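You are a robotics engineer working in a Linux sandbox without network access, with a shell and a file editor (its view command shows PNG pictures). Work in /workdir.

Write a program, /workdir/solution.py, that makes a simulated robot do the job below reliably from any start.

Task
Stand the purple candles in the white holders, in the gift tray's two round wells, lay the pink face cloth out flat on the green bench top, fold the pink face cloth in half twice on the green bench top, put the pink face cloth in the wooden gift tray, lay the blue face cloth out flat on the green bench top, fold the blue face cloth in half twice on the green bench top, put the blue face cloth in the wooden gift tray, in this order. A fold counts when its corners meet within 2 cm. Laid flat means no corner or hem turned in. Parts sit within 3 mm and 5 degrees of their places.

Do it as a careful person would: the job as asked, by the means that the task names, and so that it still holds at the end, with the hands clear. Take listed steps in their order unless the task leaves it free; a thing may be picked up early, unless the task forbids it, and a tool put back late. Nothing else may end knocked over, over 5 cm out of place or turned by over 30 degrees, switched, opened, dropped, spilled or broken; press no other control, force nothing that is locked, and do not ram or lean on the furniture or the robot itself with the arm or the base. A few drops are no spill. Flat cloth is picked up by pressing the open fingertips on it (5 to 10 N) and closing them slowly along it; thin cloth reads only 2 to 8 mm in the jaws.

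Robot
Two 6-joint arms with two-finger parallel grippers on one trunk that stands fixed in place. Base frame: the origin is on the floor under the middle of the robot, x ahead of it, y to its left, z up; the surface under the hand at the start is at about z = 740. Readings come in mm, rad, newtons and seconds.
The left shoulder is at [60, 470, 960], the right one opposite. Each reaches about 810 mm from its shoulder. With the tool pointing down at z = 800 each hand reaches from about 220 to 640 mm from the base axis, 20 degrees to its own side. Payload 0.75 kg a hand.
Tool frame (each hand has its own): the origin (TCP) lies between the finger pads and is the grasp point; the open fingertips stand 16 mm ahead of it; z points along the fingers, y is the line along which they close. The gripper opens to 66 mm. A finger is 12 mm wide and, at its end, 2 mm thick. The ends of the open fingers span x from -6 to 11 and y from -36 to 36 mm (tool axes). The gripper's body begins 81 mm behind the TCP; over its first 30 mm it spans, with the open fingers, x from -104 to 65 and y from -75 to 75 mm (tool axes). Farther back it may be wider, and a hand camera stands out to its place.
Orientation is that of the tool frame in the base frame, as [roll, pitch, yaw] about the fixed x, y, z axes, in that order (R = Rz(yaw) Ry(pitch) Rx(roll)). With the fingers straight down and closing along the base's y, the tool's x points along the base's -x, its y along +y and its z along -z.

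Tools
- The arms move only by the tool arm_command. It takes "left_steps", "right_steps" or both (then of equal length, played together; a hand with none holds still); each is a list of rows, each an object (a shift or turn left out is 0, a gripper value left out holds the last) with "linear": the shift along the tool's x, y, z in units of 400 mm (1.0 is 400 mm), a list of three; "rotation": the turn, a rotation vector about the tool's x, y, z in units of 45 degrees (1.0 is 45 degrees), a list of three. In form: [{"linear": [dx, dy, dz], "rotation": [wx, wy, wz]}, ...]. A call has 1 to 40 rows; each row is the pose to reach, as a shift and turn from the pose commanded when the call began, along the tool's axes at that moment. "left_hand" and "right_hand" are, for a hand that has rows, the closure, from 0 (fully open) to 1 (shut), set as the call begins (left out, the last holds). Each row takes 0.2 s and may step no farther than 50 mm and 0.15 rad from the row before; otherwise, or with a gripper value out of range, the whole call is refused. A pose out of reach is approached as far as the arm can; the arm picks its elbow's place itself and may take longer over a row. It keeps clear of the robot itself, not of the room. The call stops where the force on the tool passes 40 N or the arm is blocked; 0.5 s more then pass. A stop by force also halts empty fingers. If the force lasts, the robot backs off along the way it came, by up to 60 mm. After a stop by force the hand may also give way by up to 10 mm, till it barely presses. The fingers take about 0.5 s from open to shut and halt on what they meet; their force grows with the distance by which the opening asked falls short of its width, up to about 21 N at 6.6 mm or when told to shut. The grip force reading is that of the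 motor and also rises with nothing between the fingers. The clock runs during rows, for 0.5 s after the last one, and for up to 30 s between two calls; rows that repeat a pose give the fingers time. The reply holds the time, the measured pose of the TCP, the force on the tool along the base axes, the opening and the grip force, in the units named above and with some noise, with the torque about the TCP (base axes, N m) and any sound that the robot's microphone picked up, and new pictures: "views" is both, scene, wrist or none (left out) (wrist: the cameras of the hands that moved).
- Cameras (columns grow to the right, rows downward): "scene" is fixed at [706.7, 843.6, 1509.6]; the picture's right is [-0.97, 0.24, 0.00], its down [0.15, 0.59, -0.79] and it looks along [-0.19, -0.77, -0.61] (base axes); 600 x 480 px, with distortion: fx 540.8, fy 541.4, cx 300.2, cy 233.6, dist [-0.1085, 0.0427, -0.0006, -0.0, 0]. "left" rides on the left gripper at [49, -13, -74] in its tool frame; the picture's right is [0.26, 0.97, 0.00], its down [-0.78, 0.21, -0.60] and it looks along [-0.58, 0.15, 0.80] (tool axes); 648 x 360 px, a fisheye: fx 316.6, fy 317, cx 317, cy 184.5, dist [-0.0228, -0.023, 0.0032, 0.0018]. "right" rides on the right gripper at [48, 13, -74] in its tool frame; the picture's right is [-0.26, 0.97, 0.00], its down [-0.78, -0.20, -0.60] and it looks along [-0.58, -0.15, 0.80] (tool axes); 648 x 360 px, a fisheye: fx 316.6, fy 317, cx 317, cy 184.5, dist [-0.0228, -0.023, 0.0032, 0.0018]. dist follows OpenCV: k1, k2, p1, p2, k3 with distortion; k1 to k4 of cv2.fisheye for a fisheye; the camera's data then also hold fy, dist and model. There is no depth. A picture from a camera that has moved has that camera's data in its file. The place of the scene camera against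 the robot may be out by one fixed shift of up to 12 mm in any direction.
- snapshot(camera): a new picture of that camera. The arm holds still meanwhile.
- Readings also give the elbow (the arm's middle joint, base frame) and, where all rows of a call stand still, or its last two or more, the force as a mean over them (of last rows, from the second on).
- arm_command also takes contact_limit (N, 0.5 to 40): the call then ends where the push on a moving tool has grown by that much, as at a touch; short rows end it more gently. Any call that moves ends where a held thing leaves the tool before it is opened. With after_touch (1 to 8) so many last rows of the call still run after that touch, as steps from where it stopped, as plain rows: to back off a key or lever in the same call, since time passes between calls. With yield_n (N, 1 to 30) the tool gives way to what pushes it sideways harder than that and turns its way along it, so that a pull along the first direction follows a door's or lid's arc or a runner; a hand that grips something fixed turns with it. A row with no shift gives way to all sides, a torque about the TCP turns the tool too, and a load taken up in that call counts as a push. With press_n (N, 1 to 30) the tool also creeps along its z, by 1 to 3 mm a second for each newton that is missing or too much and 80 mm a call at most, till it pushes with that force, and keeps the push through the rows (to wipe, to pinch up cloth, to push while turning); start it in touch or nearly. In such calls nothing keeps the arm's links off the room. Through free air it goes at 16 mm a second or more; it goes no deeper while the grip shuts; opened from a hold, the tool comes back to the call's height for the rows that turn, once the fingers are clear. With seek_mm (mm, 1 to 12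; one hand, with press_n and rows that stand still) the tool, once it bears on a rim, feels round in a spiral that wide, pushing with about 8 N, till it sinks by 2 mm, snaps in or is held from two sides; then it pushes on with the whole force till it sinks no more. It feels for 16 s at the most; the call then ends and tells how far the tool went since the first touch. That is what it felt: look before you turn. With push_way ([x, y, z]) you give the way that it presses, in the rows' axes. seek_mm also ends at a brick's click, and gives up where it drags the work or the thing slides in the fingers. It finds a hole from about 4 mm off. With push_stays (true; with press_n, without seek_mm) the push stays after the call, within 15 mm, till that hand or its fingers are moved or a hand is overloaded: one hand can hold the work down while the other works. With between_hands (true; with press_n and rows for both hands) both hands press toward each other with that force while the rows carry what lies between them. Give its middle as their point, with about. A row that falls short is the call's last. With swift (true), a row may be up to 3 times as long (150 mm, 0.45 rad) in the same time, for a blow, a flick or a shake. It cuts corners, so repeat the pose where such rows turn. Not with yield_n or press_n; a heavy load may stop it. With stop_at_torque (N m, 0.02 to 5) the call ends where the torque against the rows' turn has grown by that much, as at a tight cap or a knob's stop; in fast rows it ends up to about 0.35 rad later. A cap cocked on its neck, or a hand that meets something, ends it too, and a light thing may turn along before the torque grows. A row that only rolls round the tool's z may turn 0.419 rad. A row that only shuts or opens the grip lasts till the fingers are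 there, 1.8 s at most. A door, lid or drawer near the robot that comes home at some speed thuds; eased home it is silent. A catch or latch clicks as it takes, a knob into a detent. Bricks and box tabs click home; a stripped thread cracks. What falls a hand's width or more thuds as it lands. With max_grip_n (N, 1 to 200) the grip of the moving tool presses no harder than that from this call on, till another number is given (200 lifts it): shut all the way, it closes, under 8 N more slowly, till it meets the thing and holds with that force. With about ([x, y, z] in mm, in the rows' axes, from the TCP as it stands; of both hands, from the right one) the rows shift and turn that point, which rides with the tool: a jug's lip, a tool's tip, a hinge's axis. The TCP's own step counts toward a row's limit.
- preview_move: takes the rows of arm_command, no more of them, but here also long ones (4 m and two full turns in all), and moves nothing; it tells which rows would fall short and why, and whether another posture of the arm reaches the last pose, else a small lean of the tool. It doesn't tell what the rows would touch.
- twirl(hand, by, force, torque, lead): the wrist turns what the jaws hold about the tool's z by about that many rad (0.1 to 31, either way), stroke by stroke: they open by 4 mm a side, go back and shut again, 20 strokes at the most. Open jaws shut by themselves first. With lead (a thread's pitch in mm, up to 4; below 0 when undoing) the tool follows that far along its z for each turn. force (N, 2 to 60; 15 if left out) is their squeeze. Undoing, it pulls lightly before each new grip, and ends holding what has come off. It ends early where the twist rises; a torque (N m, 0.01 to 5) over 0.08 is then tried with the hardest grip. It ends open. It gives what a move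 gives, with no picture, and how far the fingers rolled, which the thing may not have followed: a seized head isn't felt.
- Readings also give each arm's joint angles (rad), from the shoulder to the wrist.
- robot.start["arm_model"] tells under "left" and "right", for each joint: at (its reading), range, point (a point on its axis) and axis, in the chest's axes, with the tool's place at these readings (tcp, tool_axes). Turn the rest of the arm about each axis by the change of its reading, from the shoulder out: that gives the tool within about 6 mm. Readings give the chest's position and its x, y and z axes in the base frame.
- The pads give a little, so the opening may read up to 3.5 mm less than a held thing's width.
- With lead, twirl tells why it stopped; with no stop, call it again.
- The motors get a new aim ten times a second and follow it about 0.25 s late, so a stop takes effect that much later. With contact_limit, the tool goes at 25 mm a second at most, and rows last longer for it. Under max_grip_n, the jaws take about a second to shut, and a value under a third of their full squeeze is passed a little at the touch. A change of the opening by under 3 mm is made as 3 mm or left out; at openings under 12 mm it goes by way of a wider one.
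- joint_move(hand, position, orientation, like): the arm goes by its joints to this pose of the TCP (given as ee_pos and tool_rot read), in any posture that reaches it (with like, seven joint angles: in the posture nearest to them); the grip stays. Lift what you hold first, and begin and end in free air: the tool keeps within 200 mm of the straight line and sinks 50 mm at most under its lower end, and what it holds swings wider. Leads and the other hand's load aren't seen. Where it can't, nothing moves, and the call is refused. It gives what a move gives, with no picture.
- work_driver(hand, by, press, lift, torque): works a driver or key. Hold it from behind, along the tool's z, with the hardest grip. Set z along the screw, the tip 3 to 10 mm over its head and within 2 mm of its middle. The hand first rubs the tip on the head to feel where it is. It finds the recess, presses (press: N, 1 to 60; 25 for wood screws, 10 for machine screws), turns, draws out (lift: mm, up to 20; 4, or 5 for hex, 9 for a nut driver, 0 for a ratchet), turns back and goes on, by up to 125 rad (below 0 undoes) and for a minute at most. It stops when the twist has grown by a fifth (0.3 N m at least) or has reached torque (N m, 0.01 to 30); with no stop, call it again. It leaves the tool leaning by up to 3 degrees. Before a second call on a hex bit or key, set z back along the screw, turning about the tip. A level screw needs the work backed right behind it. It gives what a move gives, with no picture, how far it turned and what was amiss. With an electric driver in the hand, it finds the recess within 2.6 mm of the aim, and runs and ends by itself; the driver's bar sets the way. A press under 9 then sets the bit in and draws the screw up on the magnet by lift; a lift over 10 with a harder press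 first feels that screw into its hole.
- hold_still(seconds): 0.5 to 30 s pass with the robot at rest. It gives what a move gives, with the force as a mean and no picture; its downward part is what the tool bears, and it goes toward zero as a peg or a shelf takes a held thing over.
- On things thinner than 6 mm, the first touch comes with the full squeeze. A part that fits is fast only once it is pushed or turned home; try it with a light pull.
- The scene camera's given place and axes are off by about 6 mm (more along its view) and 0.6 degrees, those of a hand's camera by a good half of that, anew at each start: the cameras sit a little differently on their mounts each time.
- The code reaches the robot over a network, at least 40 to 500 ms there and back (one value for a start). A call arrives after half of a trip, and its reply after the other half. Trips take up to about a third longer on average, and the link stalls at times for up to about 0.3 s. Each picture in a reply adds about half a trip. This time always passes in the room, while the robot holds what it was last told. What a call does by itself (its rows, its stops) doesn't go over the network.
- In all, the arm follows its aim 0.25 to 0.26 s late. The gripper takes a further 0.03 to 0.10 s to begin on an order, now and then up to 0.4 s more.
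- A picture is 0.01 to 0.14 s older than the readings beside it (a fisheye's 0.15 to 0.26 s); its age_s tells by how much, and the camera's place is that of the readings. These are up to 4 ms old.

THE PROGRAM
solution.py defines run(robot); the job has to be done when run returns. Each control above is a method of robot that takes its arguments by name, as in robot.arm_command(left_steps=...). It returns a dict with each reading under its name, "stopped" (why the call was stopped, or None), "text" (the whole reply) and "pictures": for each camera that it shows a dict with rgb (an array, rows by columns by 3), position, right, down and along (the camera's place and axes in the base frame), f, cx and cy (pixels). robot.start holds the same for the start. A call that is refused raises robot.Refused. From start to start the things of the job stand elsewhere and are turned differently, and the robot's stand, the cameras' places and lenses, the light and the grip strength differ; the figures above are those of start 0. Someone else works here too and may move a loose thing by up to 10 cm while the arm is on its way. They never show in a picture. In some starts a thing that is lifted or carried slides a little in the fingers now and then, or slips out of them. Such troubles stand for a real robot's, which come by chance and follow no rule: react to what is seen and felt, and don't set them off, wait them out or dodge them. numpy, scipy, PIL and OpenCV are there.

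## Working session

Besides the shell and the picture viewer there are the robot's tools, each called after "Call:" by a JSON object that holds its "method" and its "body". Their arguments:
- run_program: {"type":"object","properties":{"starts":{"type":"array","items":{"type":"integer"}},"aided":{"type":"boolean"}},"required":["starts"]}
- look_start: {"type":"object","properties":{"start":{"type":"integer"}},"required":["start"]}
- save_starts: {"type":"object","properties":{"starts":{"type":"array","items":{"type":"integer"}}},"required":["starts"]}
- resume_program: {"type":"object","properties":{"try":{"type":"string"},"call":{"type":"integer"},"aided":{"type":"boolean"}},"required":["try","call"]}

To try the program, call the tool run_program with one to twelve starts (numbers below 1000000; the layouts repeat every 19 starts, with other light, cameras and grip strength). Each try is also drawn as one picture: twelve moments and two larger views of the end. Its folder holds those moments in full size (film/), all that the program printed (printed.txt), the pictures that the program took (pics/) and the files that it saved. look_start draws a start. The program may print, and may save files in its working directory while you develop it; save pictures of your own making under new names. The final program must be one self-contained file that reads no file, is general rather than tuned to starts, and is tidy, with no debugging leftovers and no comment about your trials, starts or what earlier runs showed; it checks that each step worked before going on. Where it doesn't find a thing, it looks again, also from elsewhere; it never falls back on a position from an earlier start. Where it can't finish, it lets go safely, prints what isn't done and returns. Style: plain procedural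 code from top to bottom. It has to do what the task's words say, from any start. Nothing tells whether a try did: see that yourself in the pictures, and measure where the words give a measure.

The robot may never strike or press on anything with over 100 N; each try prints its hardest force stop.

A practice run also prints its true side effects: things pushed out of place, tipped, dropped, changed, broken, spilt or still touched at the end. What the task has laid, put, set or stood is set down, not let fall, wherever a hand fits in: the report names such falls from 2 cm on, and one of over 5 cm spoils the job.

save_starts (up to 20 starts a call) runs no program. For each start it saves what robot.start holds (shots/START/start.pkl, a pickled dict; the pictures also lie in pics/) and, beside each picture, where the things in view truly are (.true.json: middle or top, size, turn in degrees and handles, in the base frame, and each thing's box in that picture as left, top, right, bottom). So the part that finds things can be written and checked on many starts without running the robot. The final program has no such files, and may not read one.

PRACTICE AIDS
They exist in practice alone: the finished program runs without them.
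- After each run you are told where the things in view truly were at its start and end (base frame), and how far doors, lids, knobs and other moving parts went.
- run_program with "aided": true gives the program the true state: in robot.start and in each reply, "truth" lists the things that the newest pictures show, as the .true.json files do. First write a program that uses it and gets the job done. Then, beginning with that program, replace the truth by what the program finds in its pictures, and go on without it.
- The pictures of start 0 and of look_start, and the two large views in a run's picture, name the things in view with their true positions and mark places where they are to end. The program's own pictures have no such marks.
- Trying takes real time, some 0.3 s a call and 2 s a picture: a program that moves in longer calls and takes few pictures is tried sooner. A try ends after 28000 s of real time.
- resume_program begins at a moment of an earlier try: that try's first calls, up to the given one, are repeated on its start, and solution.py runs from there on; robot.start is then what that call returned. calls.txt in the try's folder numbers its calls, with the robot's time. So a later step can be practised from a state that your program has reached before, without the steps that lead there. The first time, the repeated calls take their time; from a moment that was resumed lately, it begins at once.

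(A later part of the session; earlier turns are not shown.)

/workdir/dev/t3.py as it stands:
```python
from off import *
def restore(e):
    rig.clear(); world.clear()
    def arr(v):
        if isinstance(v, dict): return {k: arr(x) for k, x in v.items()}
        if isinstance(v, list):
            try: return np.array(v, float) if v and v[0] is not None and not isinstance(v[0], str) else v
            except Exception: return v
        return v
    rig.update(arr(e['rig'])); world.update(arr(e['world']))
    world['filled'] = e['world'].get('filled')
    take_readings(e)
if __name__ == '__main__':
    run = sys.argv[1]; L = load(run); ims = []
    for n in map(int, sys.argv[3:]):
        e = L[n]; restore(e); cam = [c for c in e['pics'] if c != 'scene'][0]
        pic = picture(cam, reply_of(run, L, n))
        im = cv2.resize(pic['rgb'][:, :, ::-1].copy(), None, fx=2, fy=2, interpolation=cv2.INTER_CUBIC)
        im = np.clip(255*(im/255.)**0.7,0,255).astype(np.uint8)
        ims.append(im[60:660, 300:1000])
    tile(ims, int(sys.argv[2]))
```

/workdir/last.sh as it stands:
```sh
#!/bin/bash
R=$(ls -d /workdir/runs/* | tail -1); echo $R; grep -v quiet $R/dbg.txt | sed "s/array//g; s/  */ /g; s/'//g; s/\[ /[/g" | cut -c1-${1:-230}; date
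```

```bash
cd /workdir && cat src/p2_vision.py
```

```text
# ---------------------------------------------------------------- pictures

def picture(camera, reply=None):
    """A camera's picture (from the reply, else a new one) with its calibrated place and its colour maps."""
    if reply is None or camera not in (reply.get('pictures') or {}):
        reply = rig['robot'].snapshot(camera=camera)
    pic = dict(reply['pictures'][camera], camera=camera)
    pic['axes'] = np.array([pic['right'], pic['down'], pic['along']], float)
    pic['position'] = np.array(pic['position'], float)
    if camera == 'scene':
        pic['position'] += rig['scene_shift']
    else:
        arm = rig[camera]
        change = arm['axes'] @ arm['read_axes'].T
        pic['position'] = arm['pose'][:3] + change @ (pic['position'] - arm['read_at']) + arm['axes'] @ arm['mount']
        pic['axes'] = pic['axes'] @ change.T
    pic['log'] = np.log(cv2.GaussianBlur(np.asarray(pic['rgb'], np.float32), (0, 0), 0.8) + 8.0)
    red, blue = pic['log'][..., 0] - pic['log'][..., 1], pic['log'][..., 2] - pic['log'][..., 1]
    pic['hue'], pic['chroma'] = np.degrees(np.arctan2(blue, red)), np.hypot(red, blue)
    pic['greenness'] = -(red + blue) / 2
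    dark = ((pic['log'].max(axis=2) < np.log(46.0)) & ((blue < 0.15) | (pic['chroma'] < 0.25))).astype(np.uint8)
    pic['dark'] = cv2.morphologyEx(dark, cv2.MORPH_OPEN, np.ones((7, 7), np.uint8)) > 0
    return pic


def colour(pic, name):
    low, high, chroma = HUES[name]
    in_hue = (pic['hue'] - low) % 360 < high - low
    return (in_hue & (pic['chroma'] > chroma) & (pic['log'].max(axis=2) > np.log(36.0))).astype(np.float32)


def project(pic, points):
    x, y, z = np.moveaxis((points - pic['position']) @ pic['axes'].T, -1, 0)
    k = pic['dist']
    if pic['model'] == 'fisheye':
        radius = np.hypot(x, y) + 1e-9
        angle = np.arctan2(radius, z)
        scale = angle * np.polyval([k[3], k[2], k[1], k[0], 1.0], np.minimum(angle, 1.3) ** 2) / radius
        u, v = x * scale, y * scale
    else:
        x, y = x / np.maximum(z, 1.0), y / np.maximum(z, 1.0)
        square = x * x + y * y
        scale = np.polyval([k[4], k[1], k[0], 1.0], square)
        u = x * scale + 2 * k[2] * x * y + k[3] * (square + 2 * x * x)
        v = y * scale + 2 * k[3] * x * y + k[2] * (square + 2 * y * y)
    return np.stack([pic['cx'] + pic['f'] * u, pic['cy'] + pic['fy'] * v], axis=-1)


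def sample(image, pixels, outside=0.0):
    pixels = pixels.astype(np.float32)
    return cv2.remap(np.asarray(image, np.float32), pixels[..., 0], pixels[..., 1], cv2.INTER_LINEAR,
                     borderValue=outside)


def grid(low, high, step):
    """Points of a plan of the bench: the first index runs along x, the second along y."""
    return np.stack(np.meshgrid(np.arange(low[0], high[0], step), np.arange(low[1], high[1], step), indexing='ij'), -1)


def at_height(xy, height):
    xy = np.asarray(xy, float)
    return np.concatenate([xy, np.full(xy.shape[:-1] + (1,), TABLE + height)], axis=-1)


def plan_view(pic, image, points, height, outside=0.0):
    return sample(image, project(pic, at_height(points, height)), outside)


def biggest_patch(mask):
    count, labels, stats, _ = cv2.connectedComponentsWithStats(mask.astype(np.uint8))
    return labels == 1 + np.argmax(stats[1:, cv2.CC_STAT_AREA]) if count > 1 else np.zeros(mask.shape, bool)


# ---------------------------------------------------------------- fitting models to edges

def line_edges(start, end, count):
    points = np.linspace(start, end, 2 * count + 1)[1::2]
    return np.stack([points, points + unit(np.subtract(end, start))], axis=1)


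def circle_edges(middle, radius, count, arc=(0.0, 2 * np.pi)):
    angles = np.linspace(*arc, count, endpoint=False)[:, None] + [0.0, 0.03]
    return np.add(middle, radius * np.stack([np.cos(angles), np.sin(angles), 0 * angles], axis=-1))


def displaced(points, motion, pivot):
    return pivot + (points - pivot) @ turn(motion[:3]).T + motion[3:]


def fit_edges(pic, edges, pivot, spread, widths, motion=np.zeros(6), hidden=None):
    """The rigid motion (turn about pivot, shift) that lays a model's edges on the picture's, and how many then fit."""
    blind = cv2.dilate((pic['dark'] if hidden is None else pic['dark'] | hidden).astype(np.uint8), np.ones((7, 7)))
    index = np.arange(len(edges))
    for width in widths:
        pixels = project(pic, displaced(edges, motion, pivot))
        normals = unit(pixels[:, 1] - pixels[:, 0])[:, ::-1] * [-1.0, 1.0]
        offsets = np.arange(-width - 1.0, width + 1.1, 0.5)
        across = pixels[:, :1] + normals[:, None] * offsets[:, None]
        profile, offsets = np.exp(sample(pic['log'], across)), offsets[2:-2]
        profile /= profile.mean(axis=(1, 2), keepdims=True)
        unseen = sample(blind, across, 1.0)[:, 2:-2] > 0
        contrast = length(profile[:, 4:] - profile[:, :-4]) * ~unseen
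        best = np.clip((contrast * np.exp(-0.5 * (offsets / width) ** 2)).argmax(axis=1), 1, len(offsets) - 2)
        before, peak, after = (contrast[index, best + k] for k in (-1, 0, 1))
        found = (peak > 0.1) & (peak >= np.maximum(before, after)) & ~unseen[:, len(offsets) // 2]
        offset = offsets[best] + 0.25 * (before - after) / np.minimum(before - 2 * peak + after, -1e-6)
        targets, normals = (pixels[:, 0] + normals * offset[:, None])[found], normals[found]

        def misses(trial):
            gaps = ((project(pic, displaced(edges[found, 0], trial, pivot)) - targets) * normals).sum(axis=1)
            return np.r_[np.sign(gaps) * np.sqrt(2 * np.log1p((gaps / 0.7) ** 2)) * 0.5, trial / spread]

        result = least_squares(misses, motion, x_scale=spread, max_nfev=20)
        motion = result.x
    return motion, int((np.abs(result.fun[:-6]) < 0.6).sum())


# ---------------------------------------------------------------- the tray, the bench and the hands' calibration

def from_tray(points):
    """Tray frame to base frame."""
    x, y, yaw = world['tray']
    return np.asarray(points, float) @ turn(UP * yaw).T + [x, y, TABLE]


def to_tray(points):
    x, y, yaw = world['tray']
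    return (np.asarray(points, float) - [x, y, TABLE]) @ turn(UP * yaw)


def tray_outline(pic):
    """Samples of the tray's outline as this camera sees it, and the outward directions there (tray frame)."""
    eye = to_tray(pic['position'])
    edges, outward = [], []
    for axis, sign in itertools.product((0, 1), (-1, 1)):
        out = np.eye(3)[axis] * sign
        along = np.eye(3)[1 - axis] * TRAY_HALF[1 - axis]
        top = BLOCK_HEIGHT if (axis, sign) == (0, -1) else TRAY_HEIGHT
        middle = out * TRAY_HALF[axis] + UP * (0.0 if eye @ out > TRAY_HALF[axis] else top)
        edges.append(line_edges(middle - along, middle + along, 30 if axis else 18))
        outward += [out] * len(edges[-1])
    return np.concatenate(edges), np.array(outward)


def tray_edges(pic):
    (x, y), wall, top, block = TRAY_HALF, TRAY_WALL, TRAY_HEIGHT, BLOCK_HEIGHT
    edges = [tray_outline(pic)[0], line_edges([x - wall, wall - y, top], [x - wall, y - wall, top], 12),
             line_edges([BLOCK_END, wall - y, block], [BLOCK_END, y - wall, block], 14)]
    for sign in (-1, 1):
        edges.append(line_edges([-x, sign * (y - wall), top], [x - wall, sign * (y - wall), top], 30))
        if sign * to_tray(pic['position'])[1] > y:
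            edges.append(line_edges([-x, sign * y, top], [x, sign * y, top], 30))
    for well, filled in zip(WELLS, world['filled']):
        if not filled:
            edges.append(circle_edges(np.r_[well, block], WELL_RADIUS, 36))
    return from_tray(np.concatenate(edges))


def align_tray(pic, pivot, spread):
    """The motion of the tray's model that fits the picture: first by its colour against the bench, then by edges."""
    outline, outward = tray_outline(pic)
    woodness = colour(pic, 'wood') - colour(pic, 'green')
    random = np.random.default_rng(0)
    motion, scatter, fits = np.zeros(6), spread * 1.3, []
    for margin in (20.0, 16.0, 12.0, 9.0, 7.0, 5.0, 4.0, 3.0, 3.0, 2.0, 2.0, 2.0):
        probes = from_tray(np.array([outline[:, 0] - outward * margin, outline[:, 0] + outward * margin]))
        trials = motion + random.normal(size=(400, 6)) * scatter
        pixels = project(pic, np.array([displaced(probes, trial, pivot) for trial in trials]))
        smooth = cv2.GaussianBlur(woodness, (0, 0), 0.4 * margin)
        scores = (sample(smooth, pixels[:, 0]) - sample(smooth, pixels[:, 1])).sum(axis=1)
        best = trials[np.argsort(0.5 * ((trials / spread) ** 2).sum(axis=1) - scores)[:25]]
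        motion, scatter = best.mean(axis=0), 0.4 * scatter + 0.6 * best.std(axis=0)
    for start in [motion, *best[:4]]:
        fits.append(fit_edges(pic, tray_edges(pic), pivot, spread, (5, 3, 2, 2), start))
    return max(fits, key=lambda fit: fit[1])


def find_bench(pic):
    """Find the green top in a scene picture; False if it doesn't show."""
    points = grid((100.0, -900.0), (1200.0, 900.0), 3.0)
    green = (plan_view(pic, colour(pic, 'green'), points, 0.0) > 0.5).astype(np.uint8)
    green = biggest_patch(cv2.morphologyEx(green, cv2.MORPH_OPEN, np.ones((3, 3))))
    if green.sum() < 15000:
        return False
    world['bench'] = np.percentile(points[green], [0.1, 99.9], axis=0)
    return True


def find_tray(pic):
    """Find the tray in a scene picture; False if it doesn't show."""
    points = grid(world['bench'][0] - 10.0, world['bench'][1] + 10.0, 3.0)
    wood = biggest_patch(plan_view(pic, colour(pic, 'wood'), points, TRAY_HEIGHT / 2) > 0.5)
    if wood.sum() < 2000:
        return False
    middle, sides, angle = cv2.minAreaRect(points[wood].astype(np.float32))
    yaw = np.radians(angle) + (np.pi / 2 if sides[1] > sides[0] else 0.0)
    known, fits = world.get('tray'), []
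    for end in (0.0, np.pi):
        if known is None or np.cos(yaw + end - known[2]) > 0.0:
            world['tray'] = np.r_[middle, wrap(yaw + end)]
            motion, count = align_tray(pic, at_height(middle, 0.0), np.array([0.004, 0.004, 0.03, 8.0, 8.0, 6.0]))
            fits.append((count, world['tray'] + motion[[3, 4, 2]], motion[5]))
    count, found, world['tray_rise'] = max(fits, key=lambda fit: fit[0])
    world['tray'] = found if count > 70 else known
    dbg('tray', [f[0] for f in fits], found, np.degrees(found[2]), world['tray_rise'])
    return count > 70


def on_bench(xy, margin):
    low, high = world['bench']
    return np.all((xy > low + margin) & (xy < high - margin), axis=-1)


def calibrate_mount(hand, pic):
    """Correct the camera's place on the hand by where the tips of the open fingers show."""
    arm, step = rig[hand], 0.25
    outline = grid((-10.0, -8.0), (16.1, 12.1), step)
    x, y = outline[..., 0], outline[..., 1]
    finger = ((y > 0) & (x < 8.0 - 0.33 * y) & (y > -0.45 * (2.0 + x))).astype(np.float32)
    tips = []
    for sign in (-1, 1):
        window = (grid((-18.0, -16.0), (24.1, 20.1), step) + [0.0, OPEN / 2]) * [1, sign]
        points = np.concatenate([window, np.full(window.shape[:2] + (1,), FINGERTIP[2])], axis=-1)
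        seen = sample(pic['log'].max(axis=2) < np.log(62.0), project(pic, arm['pose'][:3] + points @ arm['axes'].T))
        _, quality, _, (column, row) = cv2.minMaxLoc(cv2.matchTemplate(seen, finger, cv2.TM_CCOEFF_NORMED))
        if quality < 0.8:
            return False
        tips.append([row * step - 8.0, sign * (OPEN / 2 + column * step - 8.0), FINGERTIP[2]])
    eye = arm['axes'].T @ (pic['position'] - arm['pose'][:3])
    scale = OPEN / (tips[1][1] - tips[0][1])
    arm['mount'] = arm['mount'] + UP * FINGERTIP[2] - (np.mean(tips, axis=0) - eye) * scale - eye
    return True


def correct_hand(hand, motion):
    """Take a motion of the tray's model about the TCP as an error of the hand's pose."""
    arm = rig[hand]
    arm['tilt'] = arm['tilt'] - arm_plane(hand, arm['read_at'], arm['read_axes']).T @ motion[:3]
    arm['shift'] = arm['shift'] - turn(-motion[:3]) @ motion[3:]
    update_pose(hand)


# ---------------------------------------------------------------- holders and candles

def ring_mean(image, inner, outer, step):
    reach = int(np.ceil(outer / step))
    radius = length(grid((-reach, -reach), (reach + 1, reach + 1), 1.0)) * step
    kernel = ((radius >= inner) & (radius <= outer)).astype(np.float32)
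    return cv2.filter2D(image, -1, kernel / kernel.sum())


def part_scores(pic, kind, points, step, foot=0.0):
    """For each point of a plan, how much the picture looks like an upright part standing there (0 to 1)."""
    radius, height = PARTS[kind]['radius'], PARTS[kind]['height']
    if kind == 'candle':
        top, middle, low = (plan_view(pic, colour(pic, 'purple'), points, foot + height * k) for k in (1.0, 0.65, 0.3))
        body = np.minimum.reduce([ring_mean(view, 0.0, radius - 2.0, step) for view in (top, middle, low)])
        return body - 0.4 * ring_mean(top, radius + 1.0, radius + 6.0, step)
    grey = ((pic['greenness'] < 0.12) & (pic['chroma'] < 0.33) & ~pic['dark']).astype(np.float32)
    grey, light = (plan_view(pic, image, points, foot + height) for image in (grey, pic['log'].min(axis=2)))
    rim = ring_mean(light, HOLDER_BORE + 0.5, radius - 0.5, step)
    contrast = np.minimum(rim - ring_mean(light, 13.0, HOLDER_BORE - 2.0, step),
                          rim - ring_mean(light, radius + 2.0, radius + 7.0, step))
    return ring_mean(grey, 0.0, radius, step) * np.tanh(np.maximum(contrast, 0.0) / 0.3)


def find_parts(pic, kind, low, high, step=2.0):
    """Places of up to two upright parts that stand on the bench within a rectangle, the clearest first."""
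    points = grid(np.subtract(low, 35.0), np.add(high, 35.0), step)
    in_tray = np.all(np.abs(to_tray(at_height(points, 0.0))[..., :2]) < TRAY_HALF + 8.0, axis=-1)
    inside = np.all((points >= low) & (points <= high), axis=-1) & on_bench(points, -15.0) & ~in_tray
    scores, places = part_scores(pic, kind, points, step) * inside, []
    while len(places) < 2 and scores.max() > 0.4:
        places.append(points.reshape(-1, 2)[scores.argmax()])
        dbg('quiet', kind, places[-1], scores.max())
        scores = scores * (length(points - places[-1]) > 36.0)
    return places


def part_edges(kind, top, axis, eye):
    """The edges of a part, seen from eye, whose top face has its middle at top."""
    radius, height = PARTS[kind]['radius'], PARTS[kind]['height']
    frame = turn(np.cross(UP, axis))
    view = frame.T @ (eye - top)
    facing, half = bearing(view), np.arccos(min(1.0, radius / length(view[:2])))
    if kind == 'holder':
        edges = [circle_edges(-0.5 * UP, radius - 0.2, 48), circle_edges(-0.7 * UP, HOLDER_BORE, 48)]
    else:
        edges = [circle_edges(0.0 * UP, radius - 1.4, 24, (facing - 1.1, facing + 1.1)),
                 circle_edges(-1.2 * UP, radius, 40, (facing + 1.5, facing + 2 * np.pi - 1.5))]
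    if half > 0.5:
        edges.append(circle_edges((2.5 - height) * UP, radius - 0.5, 16, (facing - 0.8 * half, facing + 0.8 * half)))
        for sign in (-1, 1):
            side = np.r_[radius * heading(facing + sign * half), 0.0]
            edges.append(line_edges(side - 8.0 * UP, side + (6.0 - height) * UP, 8))
    return top + np.concatenate(edges) @ frame.T


def fit_part(pic, kind, top, axis, spread):
    """Refine the middle of a part's top face and its axis; also gives how many edge points fit."""
    for widths in ((10, 6, 4), (3, 2, 2)):
        motion, count = fit_edges(pic, part_edges(kind, top, axis, pic['position']), top, spread, widths)
        top, axis = top + motion[3:], turn(motion[:3]) @ axis
    return top, axis, count
```

```bash
cd /workdir && cat src/p3_parts.py
```

```text
# ---------------------------------------------------------------- getting to know the bench

def look_at_tray(hand, pose):
    """Calibrate a hand and its camera on the tray, seen from a pose; False if the tray doesn't fit the picture."""
    reply = go(hand, raised(hand, 130.0), pose, grip=OPEN, rest=2, views='wrist')
    calibrate_mount(hand, picture(hand, reply))
    motion, count = align_tray(picture(hand, reply), rig[hand]['pose'][:3], np.array([0.06, 0.06, 0.08, 12.0, 12.0, 5.0]))
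    dbg('look_at_tray', hand, count, np.degrees(motion[:3]), motion[3:], rig[hand]['mount'])
    if count < 80:
        return False
    correct_hand(hand, motion)
    return True


def tray_viewpoint(hand, attempt):
    if hand == 'right':
        tip = from_tray([-TRAY_HALF[0] + 10.0 * attempt, 0.0, 160.0 + 35.0 * attempt])
        return pose_at(hand, tip, world['tray'][2])
    outward = heading(arm_bearing(hand, world['tray']))
    poses = (pose_at(hand, at_height(world['tray'][:2] - back * outward, 190.0 + 35.0 * attempt),
                     bearing(outward), 0.45 * outward) for back in range(260, 900, 20))
    return next(pose for pose in poses if in_reach(hand, pose))


def survey():
    """Find the bench and the tray, and bring both hands and the scene camera into one frame."""
    world['filled'] = [None, None]
    for attempt in itertools.count():
        pic = picture('scene', park(views='scene'))
        if find_bench(pic) and find_tray(pic):
            break
        if attempt == 2:
            raise GiveUp('the green bench or the tray is not in view')
    rig['scene_shift'][2] -= world['tray_rise']
    for hand in ('left', 'right'):
        if not any(look_at_tray(hand, tray_viewpoint(hand, attempt)) for attempt in range(3)):
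            raise GiveUp('the %s camera does not find the tray' % hand)
        if hand == 'left':
            park([hand])
    common = np.r_[(rig['left']['shift'] + rig['right']['shift'])[:2] / 2, 0.0]
    rig['scene_shift'] -= common
    world['tray'] -= common
    world['bench'] -= common[:2]
    for hand in HANDS:
        rig[hand]['shift'] -= common
        update_pose(hand)


# ---------------------------------------------------------------- holders and candles

def look_for_parts():
    """The loose holders and candles, and everything on the bench that a hand or a carried part must clear."""
    pic = picture('scene', park(views='scene'))
    find_tray(pic)
    world['parts'] = [(kind, place) for kind in PARTS for place in find_parts(pic, kind, *world['bench'])]
    points = grid(*world['bench'], 10.0)
    cloth = np.maximum(colour(pic, 'pink'), colour(pic, 'blue'))
    heaps = np.minimum(plan_view(pic, cloth, points, 5.0), plan_view(pic, cloth, points, 25.0)) > 0.5
    world['heaps'] = points[heaps & on_bench(points, 25.0)]
    dbg('parts', [(k, p) for k, p in world['parts']])


def obstacles(apart_from):
    """Rows of x, y, radius and height for what stands on the bench, but for the part at the given place."""
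    rows = [[*place, PARTS[kind]['radius'], PARTS[kind]['height'] + 7.0]
            for kind, place in world['parts'] if length(place - apart_from) > 30.0]
    rows += [[*place, 7.0, 50.0] for place in world['heaps']]
    rows += [[*place[:2], 2.0, TRAY_HEIGHT] for place in from_tray(at_height(
        grid(-TRAY_HALF, TRAY_HALF + 1.0, 20.0).reshape(-1, 2), 0.0))]
    rows += [[*from_tray(np.r_[well, 0.0])[:2], WELL_RADIUS, 56.0 if filled == 'holder' else 80.0]
             for well, filled in zip(WELLS, world['filled']) if filled]
    return np.array(rows)


def best_grasp(hand, place, others):
    """The yaw and the forward lean that reach a place with the most room for the fingers, and their cost."""
    best = (np.inf, 0.0, 0.0)
    for swing in np.arange(-1.6, 1.61, 0.2):
        yaw = arm_bearing(hand, place) + swing
        fingers = place + np.outer([-42.0, 42.0], heading(yaw + np.pi / 2))
        room = (length(fingers[:, None] - others[:, :2]) - others[:, 2]).min()
        for lean in np.arange(0.0, 0.95 if abs(swing) < 0.9 else 0.01, 0.05):
            if all(in_reach(hand, pose_at(hand, at_height(place, h), yaw, lean * heading(yaw))) for h in (25.0, 110.0)):
                cost = 0.05 * abs(swing) + (0.5 + lean if lean else 0.0) + max(0.0, 25.0 - room) / 25.0
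                best = min(best, (cost, yaw, lean))
                break
    return best


def holds(hand, kind):
    return abs(rig[hand]['width'] + 0.5 - 2 * PARTS[kind]['radius']) < 3.5


def see_held_part(hand, kind, pic, axis_spread):
    """Measure where the part sits in the fingers (tool frame)."""
    arm = rig[hand]
    spread = np.array([axis_spread, axis_spread, 1e-3, 3.0, 3.0, 3.0])
    top, axis, count = fit_part(pic, kind, arm['pose'][:3] + arm['axes'] @ arm['top'], arm['axes'] @ arm['axis'], spread)
    if count > 28:
        arm['top'], arm['axis'] = arm['axes'].T @ (top - arm['pose'][:3]), arm['axes'].T @ axis
    dbg('held', kind, count, arm['top'], np.degrees(arm['axis'][:2]), 'top', top, np.degrees(axis[:2]))


def pick_part(hand, kind, place, yaw, lean):
    """Close in on a part by the hand's camera, grip it near its top and lift it; False if it isn't held."""
    arm, part = rig[hand], PARTS[kind]

    def over(height):
        return pose_at(hand, at_height(place, height), yaw, lean * heading(yaw))

    go(hand, raised(hand, 115.0), over(115.0), grip=OPEN)
    for search in (45.0, 20.0, 20.0):
        pic = picture(hand, go(hand, over(92.0), speed=120.0, rest=2, views='wrist'))
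        seen = find_parts(pic, kind, place - search, place + search, 1.0)
        if not seen:
            return False
        top, _, count = fit_part(pic, kind, at_height(seen[0], part['height']), UP, np.array([0.01, 0.01, 1e-3, 4, 4, 3]))
        dbg('pick', hand, kind, 'expected', place, 'seen', seen[0], top, count)
        place = top[:2]
        if length(place - tip_of(arm['pose'])[:2]) < 10.0:
            break
    height = top[2] - TABLE
    if not in_reach(hand, shifted(over(height), UP * -30.0)) and length(arm['pose'][:2] - over(height)[:2]) > 15.0:
        return False
    go(hand, over(height + 14.0), speed=100.0)
    go(hand, over(height - part['grip']), speed=80.0)
    if length(tip_of(arm['pose']) - at_height(place, height - part['grip'])) > 2.5:
        go(hand, over(height - part['grip']))
    stay([hand], 3, grip=0.0)
    if not holds(hand, kind):
        stay([hand], 2, grip=OPEN)
        return False
    arm['top'] = arm['axes'].T @ (top - arm['pose'][:3]) * [1, 0, 1]
    arm['axis'] = unit(arm['axes'].T @ UP * [1, 0, 1])
    reply = go(hand, shifted(arm['pose'], UP * 22.0), speed=120.0, rest=1, views='wrist')
    if holds(hand, kind):
        see_held_part(hand, kind, picture(hand, reply), 0.02)
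    return holds(hand, kind)


def pose_for_foot(hand, kind, foot, yaw):
    """The pose that has the held part upright with the middle of its foot at a point."""
    arm = rig[hand]
    pose = pose_at(hand, foot, yaw)
    axis = tool_axes(pose) @ arm['axis']
    pose[4:] = unit(axis[:2]) * np.arccos(min(1.0, axis[2]))
    pose[:3] = foot - tool_axes(pose) @ (arm['top'] - PARTS[kind]['height'] * arm['axis'])
    return pose


def foot_of(hand, kind):
    arm = rig[hand]
    return arm['pose'][:3] + arm['axes'] @ (arm['top'] - PARTS[kind]['height'] * arm['axis'])


def carry_part(hand, kind, goal, yaw):
    """Carry the held part over what lies in its way to a point."""
    start = foot_of(hand, kind)
    others = obstacles(start[:2])
    gaps = length(np.linspace(start[:2], goal[:2], 30)[:, None] - others[:, :2]).min(axis=0) - others[:, 2]
    height = max(others[gaps < 55.0, 3].max(initial=0.0) + 16.0, 25.0, goal[2] - TABLE)
    go(hand, pose_for_foot(hand, kind, at_height(start[:2], height), rig[hand]['pose'][3]), speed=120.0)
    if holds(hand, kind):
        go(hand, pose_for_foot(hand, kind, at_height(goal[:2], height), yaw), speed=160.0)
    return holds(hand, kind)


def let_go_of_part(hand):
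    stay([hand], 2, grip=OPEN)
    return go(hand, shifted(rig[hand]['pose'], UP * 55.0), speed=150.0, rest=2, views='wrist')


def set_part_down(hand, kind, place, yaw):
    if carry_part(hand, kind, at_height(place, 25.0), yaw):
        go(hand, pose_for_foot(hand, kind, at_height(place, 10.0), yaw), speed=100.0)
        go(hand, pose_for_foot(hand, kind, at_height(place, -9.0), yaw), speed=20.0, contact_limit=7.0)
        let_go_of_part(hand)


def free_place(hand, origin, lean):
    """A place with room around it that this hand reaches at its lean, and the right hand upright."""
    others, best = obstacles(origin), (-np.inf, None)
    for place in grid(*world['bench'], 15.0).reshape(-1, 2):
        yaw = arm_bearing(hand, place)
        if (on_bench(place, 55.0) and in_reach('right', pose_at('right', at_height(place, 160.0), 0.0))
                and in_reach(hand, pose_at(hand, at_height(place, 130.0), yaw, lean * heading(yaw)))):
            room = (length(place - others[:, :2]) - others[:, 2]).min()
            best = max(best, (min(room, 75.0) - 0.02 * length(place - origin), place), key=lambda entry: entry[0])
    return best[1] if best[0] > 32.0 else None


def covered_by(pic, cylinders):
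    """The pixels covered by upright cylinders, each given by its foot, radius and height."""
    mask = np.zeros(pic['dark'].shape, np.uint8)
    for foot, radius, height in cylinders:
        rings = np.concatenate([circle_edges(foot + UP * z, radius, 24)[:, 0] for z in (0.0, height)])
        cv2.fillConvexPoly(mask, cv2.convexHull(project(pic, rings).astype(np.int32)), 1)
    return mask > 0


def sight_on_tray(hand, pic, cylinders):
    """Correct the hand's pose by the tray's edges in its picture; False if they aren't where they were."""
    spread = np.array([0.01, 0.01, 0.015, 4.0, 4.0, 2.5])
    cylinders = cylinders + [(from_tray(np.r_[well, BLOCK_HEIGHT]), WELL_RADIUS, 30.0 if filled == 'holder' else 50.0)
                             for well, filled in zip(WELLS, world['filled']) if filled]
    fits = [fit_edges(pic, tray_edges(pic), rig[hand]['pose'][:3], spread, widths, hidden=covered_by(pic, cylinders))
            for widths in ((4, 3, 2), (9, 6, 3, 2), (18, 12, 6, 3, 2))]
    motion, count = max(fits, key=lambda fit: fit[1])
    dbg('sight', [f[1] for f in fits], np.degrees(motion[:3]), motion[3:])
    if count >= 25:
        correct_hand(hand, motion)
    return count >= 25


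def sight_on_mouth(hand, kind, reply, mouth):
    """Measure the held part and the rim that it has to pass in one picture; None if the rim doesn't show."""
    see_held_part(hand, kind, picture(hand, reply), 0.015)
    held = [(foot_of(hand, kind), PARTS[kind]['radius'], PARTS[kind]['height'])]
    sight_on_tray(hand, picture(hand, reply), held)
    pic, held = picture(hand, reply), [(foot_of(hand, kind), PARTS[kind]['radius'] - 0.5, PARTS[kind]['height'])]
    radii = [WELL_RADIUS] if kind == 'holder' else [HOLDER_BORE, PARTS['holder']['radius'] - 0.2]
    edges = np.concatenate([circle_edges(mouth, radius, 140 // len(radii)) for radius in radii])
    fits = [fit_edges(pic, edges, mouth, np.array([1e-3, 1e-3, 1e-3, 2.0, 2.0, 1e-3]), widths, hidden=covered_by(pic, held))
            for widths in ((3, 2, 2), (9, 5, 3, 2))]
    motion, count = max(fits, key=lambda fit: fit[1])
    dbg('mouth', [f[1] for f in fits], motion[3:], 'foot', foot_of(hand, kind) - mouth - motion[3:])
    return mouth + motion[3:] if count >= 14 else None


def seat_part(hand, kind, well):
    """Lower the held part into a well, or into the holder in it, till it is just over the floor there."""
    floor = TRAY_FLOOR if kind == 'holder' else TRAY_FLOOR + HOLDER_FLOOR
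    rim = BLOCK_HEIGHT if kind == 'holder' else TRAY_FLOOR + PARTS['holder']['height']
    depth = min(rim - floor, PARTS[kind]['height'] - PARTS[kind]['grip'] - 2.0)
    mouth, yaw = from_tray(np.r_[well, rim]), world['tray'][2]

    def lower_to(gap, **options):
        return go(hand, pose_for_foot(hand, kind, mouth + UP * gap, yaw), **options)

    if not carry_part(hand, kind, mouth + UP * 22.0, yaw):
        return False
    for _ in range(4):
        sighted = False
        for gap in (16.0, 9.0):
            reply = lower_to(gap, speed=80.0, rest=2, views='wrist')
            if not holds(hand, kind):
                return False
            seen = sight_on_mouth(hand, kind, reply, mouth)
            if seen is not None:
                mouth, sighted = seen, True
        if not sighted:
            return False
        for _ in range(4):
            lower_to(3.5)
            dbg('foot', foot_of(hand, kind) - mouth)
            if length((foot_of(hand, kind) - mouth)[:2]) < 1.1:
                break
        reply = lower_to(-7.0, speed=25.0, rest=1, contact_limit=6.0, views='wrist')
        see_held_part(hand, kind, picture(hand, reply), 0.04)
        dbg('in', foot_of(hand, kind) - mouth)
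        if foot_of(hand, kind)[2] < mouth[2] - 3.5:
            lower_to(2.0 - depth, speed=50.0)
            dbg('down', foot_of(hand, kind) - mouth)
            return True
        go(hand, shifted(rig[hand]['pose'], UP * 28.0), speed=120.0)
    return False


def is_seated(hand, kind, well, reply):
    """Whether the part stands upright at its full depth in the picture of the hand that let it go."""
    foot = from_tray(np.r_[well, TRAY_FLOOR if kind == 'holder' else TRAY_FLOOR + HOLDER_FLOOR])
    sight_on_tray(hand, picture(hand, reply), [(foot + UP * 19.0, WELL_RADIUS, PARTS[kind]['height'] - 19.0)])
    pic, top = picture(hand, reply), foot + UP * PARTS[kind]['height']
    motion, count = fit_edges(pic, part_edges(kind, top, UP, pic['position'])[:-32], top,
                              np.array([0.05, 0.05, 1e-3, 3.0, 3.0, 3.0]), (10, 6, 3, 2))
    dbg('seated', kind, count, np.degrees(motion[:3]), motion[3:])
    return count > 15 and length(motion[3:5]) < 7.0 and abs(motion[5]) < 9.0


def stand_part(kind, index):
    """Bring a holder into a well, or a candle into the holder there."""
    for _ in range(8):
        look_for_parts()
        places = [place for name, place in world['parts'] if name == kind]
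        if not places:
            continue
        grasps = [(best_grasp(hand, place, obstacles(place)), hand, place) for hand in HANDS for place in places]
        (_, yaw, lean), hand, place = min(grasps, key=lambda entry: entry[0][0] + 0.5 * (entry[1] == 'left')
                                          + 1e-4 * length(entry[2] - world['tray'][:2]))
        direct = hand == 'right' and lean == 0.0
        if not direct:
            lean = max(lean, 0.25)
            stop = free_place(hand, place, lean)
        dbg('stand', kind, index, hand, place, yaw, lean)
        if not pick_part(hand, kind, place, yaw, lean):
            continue
        if not direct:
            set_part_down(hand, kind, stop, arm_bearing(hand, stop))
        elif seat_part(hand, kind, WELLS[index]):
            if is_seated(hand, kind, WELLS[index], let_go_of_part(hand)):
                world['filled'][index] = kind
                return
        elif holds(hand, kind):
            set_part_down(hand, kind, place, yaw)
    raise GiveUp('a %s could not be stood in its place' % kind)


def stand_candles():
    far_first = np.argsort([from_tray(np.r_[well, 0.0])[1] for well in WELLS])
    for kind in ('holder', 'candle'):
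        for index in far_first:
            stand_part(kind, index)
```

Call:
{"method": "resume_program", "body": {"try": "011_start2", "call": 131, "aided": true}}

```text
start 2: the program ran to its end; ended at 447 s after 71 calls; force stops 0; side effects: none; picture: runs/024_start2/film.png
truly, at the start (base frame, mm): white votive holder middle [308.0, 42.0, 764.0], turned 18.0 degrees; purple votive candle middle [405.0, 85.0, 774.0], turned -106.0 degrees; white votive holder middle [488.0, 143.0, 764.0], turned 86.0 degrees; purple votive candle middle [314.0, 142.0, 774.0], turned -60.0 degrees; pink face cloth middle [415.0, 354.0, 757.0], its own corners [[428.0, 440.0, 743.0], [383.0, 326.0, 743.0], [424.0, 343.0, 773.0], [509.0, 442.0, 743.0]], 39% lying open; green bench top top [599.0, 95.0, 740.0], turned -90.0 degrees; wooden gift tray top [526.0, -190.0, 745.0], turned -90.0 degrees; blue face cloth middle [601.0, 400.0, 767.0], its own corners [[591.0, 471.0, 743.0], [598.0, 367.0, 743.0], [560.0, 294.0, 743.0], [654.0, 396.0, 772.0]], 20% lying open; wooden gift tray middle [494.0, -190.0, 757.0], turned -90.0 degrees
truly, at the end (base frame, mm): white votive holder middle [334.0, -228.0, 769.0], turned -46.0 degrees; purple votive candle middle [335.0, -229.0, 785.0], turned -170.0 degrees; white votive holder middle [333.0, -144.0, 769.0], turned 6.0 degrees; purple votive candle middle [333.0, -145.0, 785.0], turned -126.0 degrees; pink face cloth middle [389.0, 165.0, 746.0], its own corners [[395.0, 170.0, 743.0], [402.0, -14.0, 751.0], [299.0, 197.0, 743.0], [397.0, 347.0, 743.0]], 80% lying open; green bench top top [599.0, 95.0, 740.0], turned -90.0 degrees; wooden gift tray top [530.0, -188.0, 745.0], turned -90.0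 degrees; blue face cloth middle [601.0, 400.0, 767.0], its own corners [[591.0, 471.0, 743.0], [598.0, 367.0, 743.0], [560.0, 294.0, 743.0], [654.0, 396.0, 772.0]], 20% lying open; lantern knob middle [359.0, 590.0, 754.0], turned 90.0 degrees; cream pillar candle middle [359.0, 665.0, 778.0], turned -90.0 degrees; lantern roof middle [519.0, 655.0, 776.0], turned -90.0 degrees; red t-shirt middle [505.0, -538.0, 771.0], its own corners (two of the hem, then the upper outer ends) [[434.0, -540.0, 741.0], [496.0, -539.0, 742.0], [534.0, -634.0, 741.0], [447.0, -458.0, 746.0]], the middle of its top edge [588.0, -536.0, 743.0], 19% lying open; wooden gift tray middle [498.0, -188.0, 757.0], turned -90.0 degrees
Traceback (most recent call last):
  File "solution.py", line 1509, in run
    _run(_Proxy(robot))
    ~~~~^^^^^^^^^^^^^^^
  File "solution.py", line 1421, in run
    pack_cloth('pink')
    ~~~~~~~~~~^^^^^^^^
  File "solution.py", line 1413, in pack_cloth
    raise GiveUp('the %s face cloth could not be folded and packed' % name)
<run_path>.GiveUp: the pink face cloth could not be folded and packed

real 658 s
```

```bash
cd /workdir && ./last.sh 260; cat dev/show.py; cat dev/t11.py
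```

```text
/workdir/runs/024_start2
[2 253s] TRUTH folds 0 pink [[377, 185, 743], [349, -8, 750], [523, 122, 743], [396, 344, 743]] sides [195.0, 217.0, 256.0, 160.0] {top_z: 767.0, lies_open: 0.77}
[2 253s] SHAPE 0 [255.1 247.8] misfit 93 area 0.77 [378.4 166.4]
[2 253s] PLAN 1.48 {left: (([527.9, 119. ]), 17.0), right: (([350.1, -12.5]), 17.0)}
[7 268s] pinched left [503.5 112.2 756.2 -2.7 -0.1 -0. ] z 7.0 [1.5 -2.3 7.8] W 4.30
[7 268s] pinched right [360.4 4.8 755.6 0.7 0.4 0.3] z 3.9 [0.3 6.1 3.7] W 2.30
[13 285s] TRUTH folds 0 pink [[544, -76, 743], [290, -73, 748], [287, 174, 748], [541, 179, 751]] sides [254.0, 247.0, 254.0, 255.0] {top_z: 751.0, lies_open: 1.0}
[13 285s] SHAPE 0 [257.7 257. ] misfit 8 area 0.99 [422.2 49.4]
[18 298s] pinched left [542.1 155.8 756.3 -1.6 -0. -0.2] z 3.8 [-0.9 -4. 4.2] W 3.20
[18 298s] pinched right [539.1 -55.8 755.6 1.6 0. 0.5] z 0.8 [1.6 6. 0.5] W 3.40
[18 298s] insets [np.float64(21.034176692867334), np.float64(22.966760968707995)]
[20 305s] fold 1 at [([3.3, 0.3, 1.4]), ([1.9, 1.7, 4.3])]
[23 316s] TRUTH folds 1 pink [[292, -71, 743], [321, -79, 743], [304, 176, 743], [280, 177, 747]] sides [30.0, 256.0, 24.0, 248.0] {top_z: 765.0, lies_open: 0.55}
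[23 316s] SHAPE 1 [136.1 262.8] misfit 12 area 0.54 [360.8 47.3]
[32 335s] scooped left z 2.3 depth 25.8 W 4.00
[33 338s] tail [343.1 88.2] inset 59.0 scene error [-4. -5.]
[35 344s] fold 2 at [0.1 0.5 -0.4] W 2.30
[38 352s] TRUTH folds 2 pink [[284, 97, 743], [312, 85, 743], [273, 252, 743], [281, 100, 752]] sides [30.0, 171.0, 152.0, 10.0] {top_z: 775.0, lies_open: 0.37}
[38 352s] SHAPE 2 [145. 178.1] misfit 47 area 0.35 [360.2 171. ]
[38 352s] PLAN 0.51 {left: (([325.2, 278.4]), 17.0), right: (([416.1, 66.4]), 17.0)}
[43 366s] pinched left [337.8 262.9 756.3 -0.7 0.2 -0.2] z 2.4 [0.2 1.1 2.1] W 4.30
[43 366s] pinched right [415.8 95.1 755.3 1.3 0.1 0.5] z 3.2 [2. 8.3 2.8] W 3.60
[49 383s] TRUTH folds 0 pink [[400, -94, 778], [395, -9, 748], [266, 195, 750], [508, 110, 744]] sides [90.0, 241.0, 257.0, 233.0] {top_z: 778.0, lies_open: 0.71}
[49 383s] SHAPE 0 [226.4 256.7] misfit 81 area 0.73 [359.5 32.6]
[49 383s] PLAN 0.77 {left: (([512.3, 107.9]), 17.0), right: (([413.4, -102.2]), 0.0)}
[50 389s] NOT SIGHTED
[51 394s] TRUTH folds 0 pink [[400, -94, 778], [395, -9, 748], [266, 195, 750], [508, 110, 744]] sides [90.0, 241.0, 257.0, 233.0] {top_z: 778.0, lies_open: 0.71}
[51 394s] SHAPE 0 [226.5 256.7] misfit 81 area 0.73 [359.4 32.6]
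[51 394s] PLAN 0.60 {left: (([288.3, 137.9]), 0.0), right: (([284.5, -76.7]), 17.0)}
[56 408s] pinched left [289.5 139.5 756.2 -1.6 -0. -0.3] z 0.7 [2.9 0.5 0.9] W 4.70
[56 408s] pinched right [296.1 -51.2 756.2 1.4 0. 0.1] z 2.2 [1.2 0.8 2.2] W 4.50
[62 425s] TRUTH folds 0 pink [[413, -92, 773], [389, -15, 749], [281, 200, 747], [510, 90, 743]] sides [84.0, 241.0, 254.0, 208.0] {top_z: 773.0, lies_open: 0.71}
[62 425s] SHAPE 0 [234. 249.4] misfit 89 area 0.73 [355.9 26.4]
[62 425s] PLAN 1.00 {left: (([515.9, 83.6]), 17.0)}
[64 431s] SHORT left h row 3 (row 3: joint 2 at its end (1 is at the shoulder); short by 10.0 mm and 0.017 rad)
[67 437s] pinched left [497.2 94.7 756. -0.5 -0. 0. ] z -1.9 [-2.8 -3.6 -1.1] W 2.70
[71 447s] Traceback (most recent call last):
 File "solution.py", line 1509, in run
 _run(_Proxy(robot))
 ~~~~^^^^^^^^^^^^^^^
 File "solution.py", line 1421, in run
 pack_cloth(pink)
 ~~~~~~~~~~^^^^^^^^
 File "solution.py", line 1413, in pack_cloth
 raise GiveUp(the %s face cloth could not be folded and packed % name)
<run_path>.GiveUp: the pink face cloth could not be folded and packed

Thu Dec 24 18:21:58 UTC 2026
"""show.py cols width n[slr]...: pictures of the last run; scene pictures are cut to the cloth"""
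import sys, glob, cv2, numpy as np
R=sorted(glob.glob('/workdir/runs/*'))[-1]; args=sys.argv[1:]
if not args[0].isdigit(): R='/workdir/runs/'+args.pop(0)
cols,w=int(args[0]),int(args[1]); ims=[]
for a in args[2:]:
    cam={'s':'scene','l':'left','r':'right'}[a[-1]]; im=cv2.imread(f'{R}/n{int(a[:-1]):03d}_{cam}.png')
    if cam=='scene':
        f=cv2.GaussianBlur(im,(0,0),2).astype(float)+8; m=(f[...,2]>1.15*f[...,1])&(f[...,0]>1.02*f[...,1])&(f[...,1]>70)
        n,lab,st,ce=cv2.connectedComponentsWithStats(m.astype(np.uint8)); cx,cy=ce[1+st[1:,4].argmax()] if n>1 else (300,240)
        x=int(np.clip(cx-117,0,600-234)); y=int(np.clip(cy-65,0,480-130)); im=im[y:y+130,x:x+234]
    else: im=np.clip(255*(im/255.)**0.75,0,255).astype(np.uint8)
    im=cv2.resize(im,(w,w*360//648),interpolation=cv2.INTER_CUBIC if cam=='scene' else cv2.INTER_AREA); cv2.putText(im,a,(3,15),0,.5,(0,255,255),1); ims.append(im)
while len(ims)%cols: ims.append(ims[0]*0)
cv2.imwrite('/workdir/view/a.png',np.vstack([np.hstack(ims[k:k+cols]) for k in range(0,len(ims),cols)]))
from t3 import *
def view(run,L,n,name='pink',low=(230,-130),high=(700,480),step=1.6):
    restore(L[n]); pic=picture('scene',reply_of(run,L,n))
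    im=plan_view(pic,pic['rgb'][:,:,::-1].astype(np.float32),grid(low,high,step),3.0).astype(np.uint8)
    f=lambda p:(int((p[1]-low[1])/step),int((p[0]-low[0])/step))
    o=cloth_outline(pic,name)
    if o is not None:
        assert cv2.contourArea(o.astype(np.float32),True)>0
        for p in o[::2]: cv2.circle(im,f(p),0,(255,255,255),1)
        for c in outline_corners(o):
            for (a,i),way in zip(c['sides'],(1,-1)):
                cv2.line(im,f(c['place']),f(c['place']+25*a),(255,0,0),1)
                r=straight_run(o,c['index'],way)
                if length(r[-1]-r[0])>130 and c['merit']>0.4: cv2.line(im,f(r[0]-4*i),f(r[-1]-4*i),(0,128,255),1)
            cv2.putText(im,'%.1f'%c['merit'],f(c['place']),0,.45,(0,0,0),1)
        R=rectangle(o); cv2.putText(im,'%d %d m%d a%.2f'%(*R['sides'],R['misfit'],area(o)/257**2),(5,30),0,.45,(0,255,255),1)
    for t in L[n].get('truth') or []:
        if t['name']==name+' face cloth':
            for c in t['own_corners']: cv2.circle(im,f(c),3,(0,255,255) if c[2]<746 else (0,0,255),1)
    cv2.putText(im,'%s %d'%(run[-11:],n),(5,15),0,.45,(0,255,255),1)
    return im
if __name__=='__main__':
    ims=[]
    for run in ['011_start2','011_start3','011_start10','011_start13']:
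        run='../runs/'+run; L=load(run)
        ns=[int(l[1:].split()[0]) for l in open(run+'/dbg.txt') if 'TRUTH laid' in l]
        for n in ns[:4]: ims.append(view(run,L,n))
    for run,n in (('016_start2',2),('016_start2',11),('017_start2',19),('023_start2',17)):
        run='../runs/'+run; ims.append(view(run,load(run),n))
    tile(ims,4)
```

View /workdir/runs/024_start2/film.png

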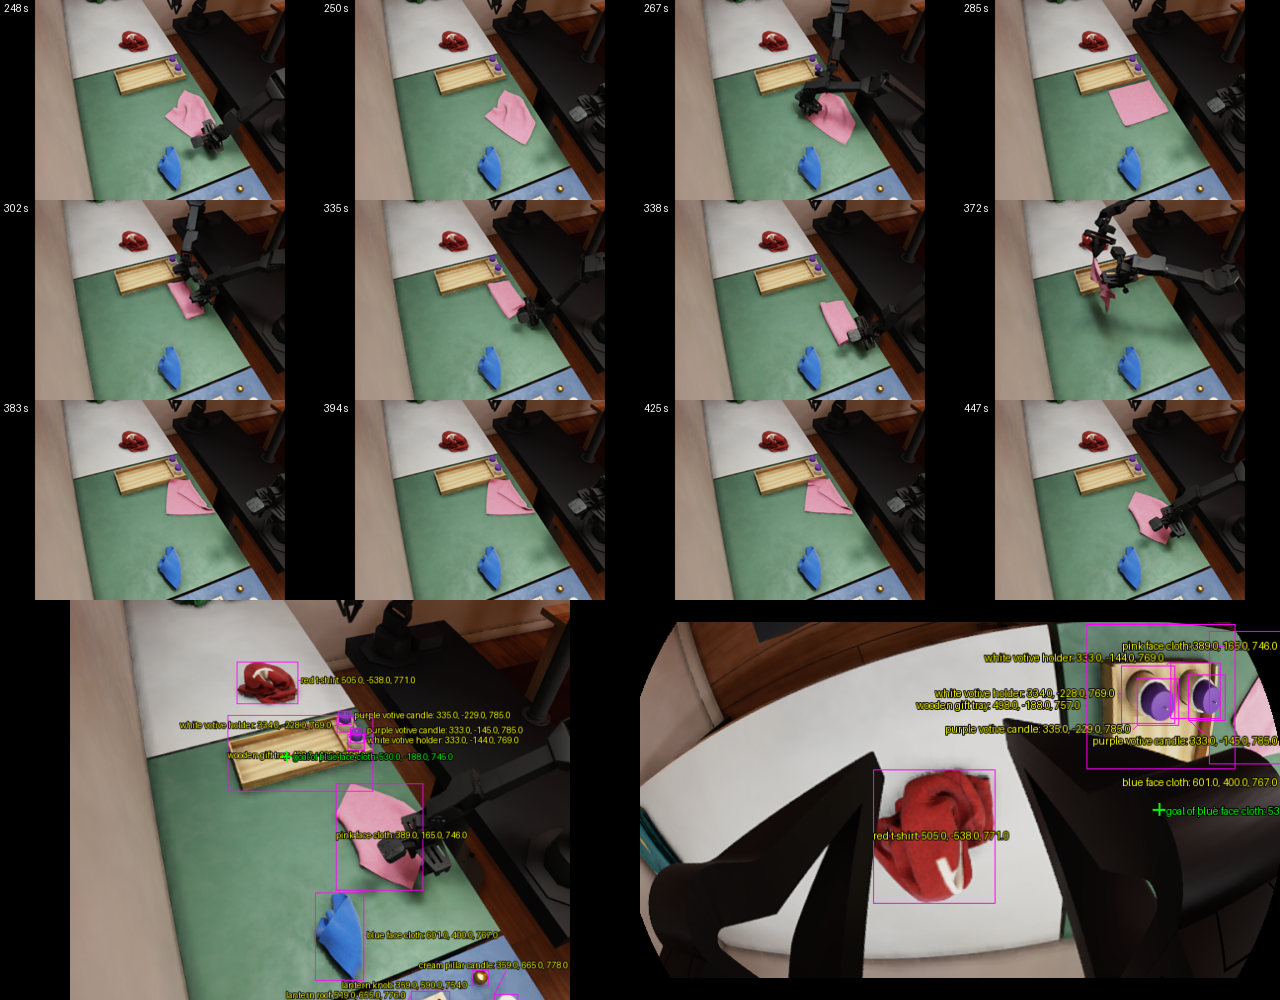

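```bash
cd /workdir && grep quiet runs/024_start2/dbg.txt | sed "s/array//g; s/  */ /g" | head -24; ls runs/024_start2/*.png | head -40 | xargs -n1 basename | tr '\n' ' '; python3 dev/show.py 3 520 19l 19r 23s 24l 25l 26l 33l 34l 38s
```

```text
[3 259s] quiet sight left [527.9 119. ] [-7. 0.] 0.96
[3 259s] quiet sight right [350.1 -12.5] [6. 7.] 0.92
[4 262s] quiet sight left [520.9 119. ] [ 1. -1.] 0.98
[4 262s] quiet sight right [356.1 -5.5] [-3. 0.] 0.93
[14 290s] quiet sight left [551.1 177.9] [-8. -5.] 0.95
[14 290s] quiet sight right [551.1 -79.1] [-8. 6.] 0.96
[15 292s] quiet sight left [543.1 172.9] [ 2. -1.] 0.95
[15 292s] quiet sight right [543.1 -73.1] [-1. 5.] 1.00
[19 302s] quiet sight left [297.4 171.9] [16. 3.] 0.98
[19 302s] quiet sight right [294.4 -68.1] [22. -9.] 0.81
[24 320s] quiet sight left [287.9 176. ] [-3. -5.] 0.78
[25 321s] quiet sight left [284.9 171. ] [-1. 0.] 0.95
[26 324s] quiet sight left [343.8 173.3] [ 0. -3.] 0.79
[33 338s] quiet sight scene [300.1 87.5] [-12. 8.] 0.69
[34 342s] quiet sight left [331.2 89.3] [0. 4.] 0.41
[39 358s] quiet sight left [325.2 278.4] [ 1. -3.] 0.94
[39 358s] quiet sight right [416.1 66.4] [ 1. 17.] 0.85
[40 360s] quiet sight left [326.2 275.4] [1. 0.] 0.95
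[40 360s] quiet sight right [417.1 83.4] [-1. 0.] 0.82
[50 389s] quiet sight left [512.3 107.9] [-4. -1.] 0.96
[50 389s] quiet sight right [ 413.4 -102.2] [-4. 3.] 0.29
[52 399s] quiet sight left [288.3 137.9] [-3. 0.] 0.83
[52 399s] quiet sight right [284.5 -76.7] [7. 5.] 0.94
[53 402s] quiet sight left [285.3 137.9] [1. 0.] 0.86
film.png n000_scene.png n002_scene.png n003_left.png n003_right.png n004_left.png n004_right.png n013_scene.png n014_left.png n014_right.png n015_left.png n015_right.png n019_left.png n019_right.png n023_scene.png n024_left.png n025_left.png n026_left.png n033_left.png n033_scene.png n034_left.png n038_scene.png n039_left.png n039_right.png n040_left.png n040_right.png n049_scene.png n050_left.png n050_right.png n051_scene.png n052_left.png n052_right.png n053_left.png n053_right.png n062_scene.png n063_left.png n064_left.png 
```

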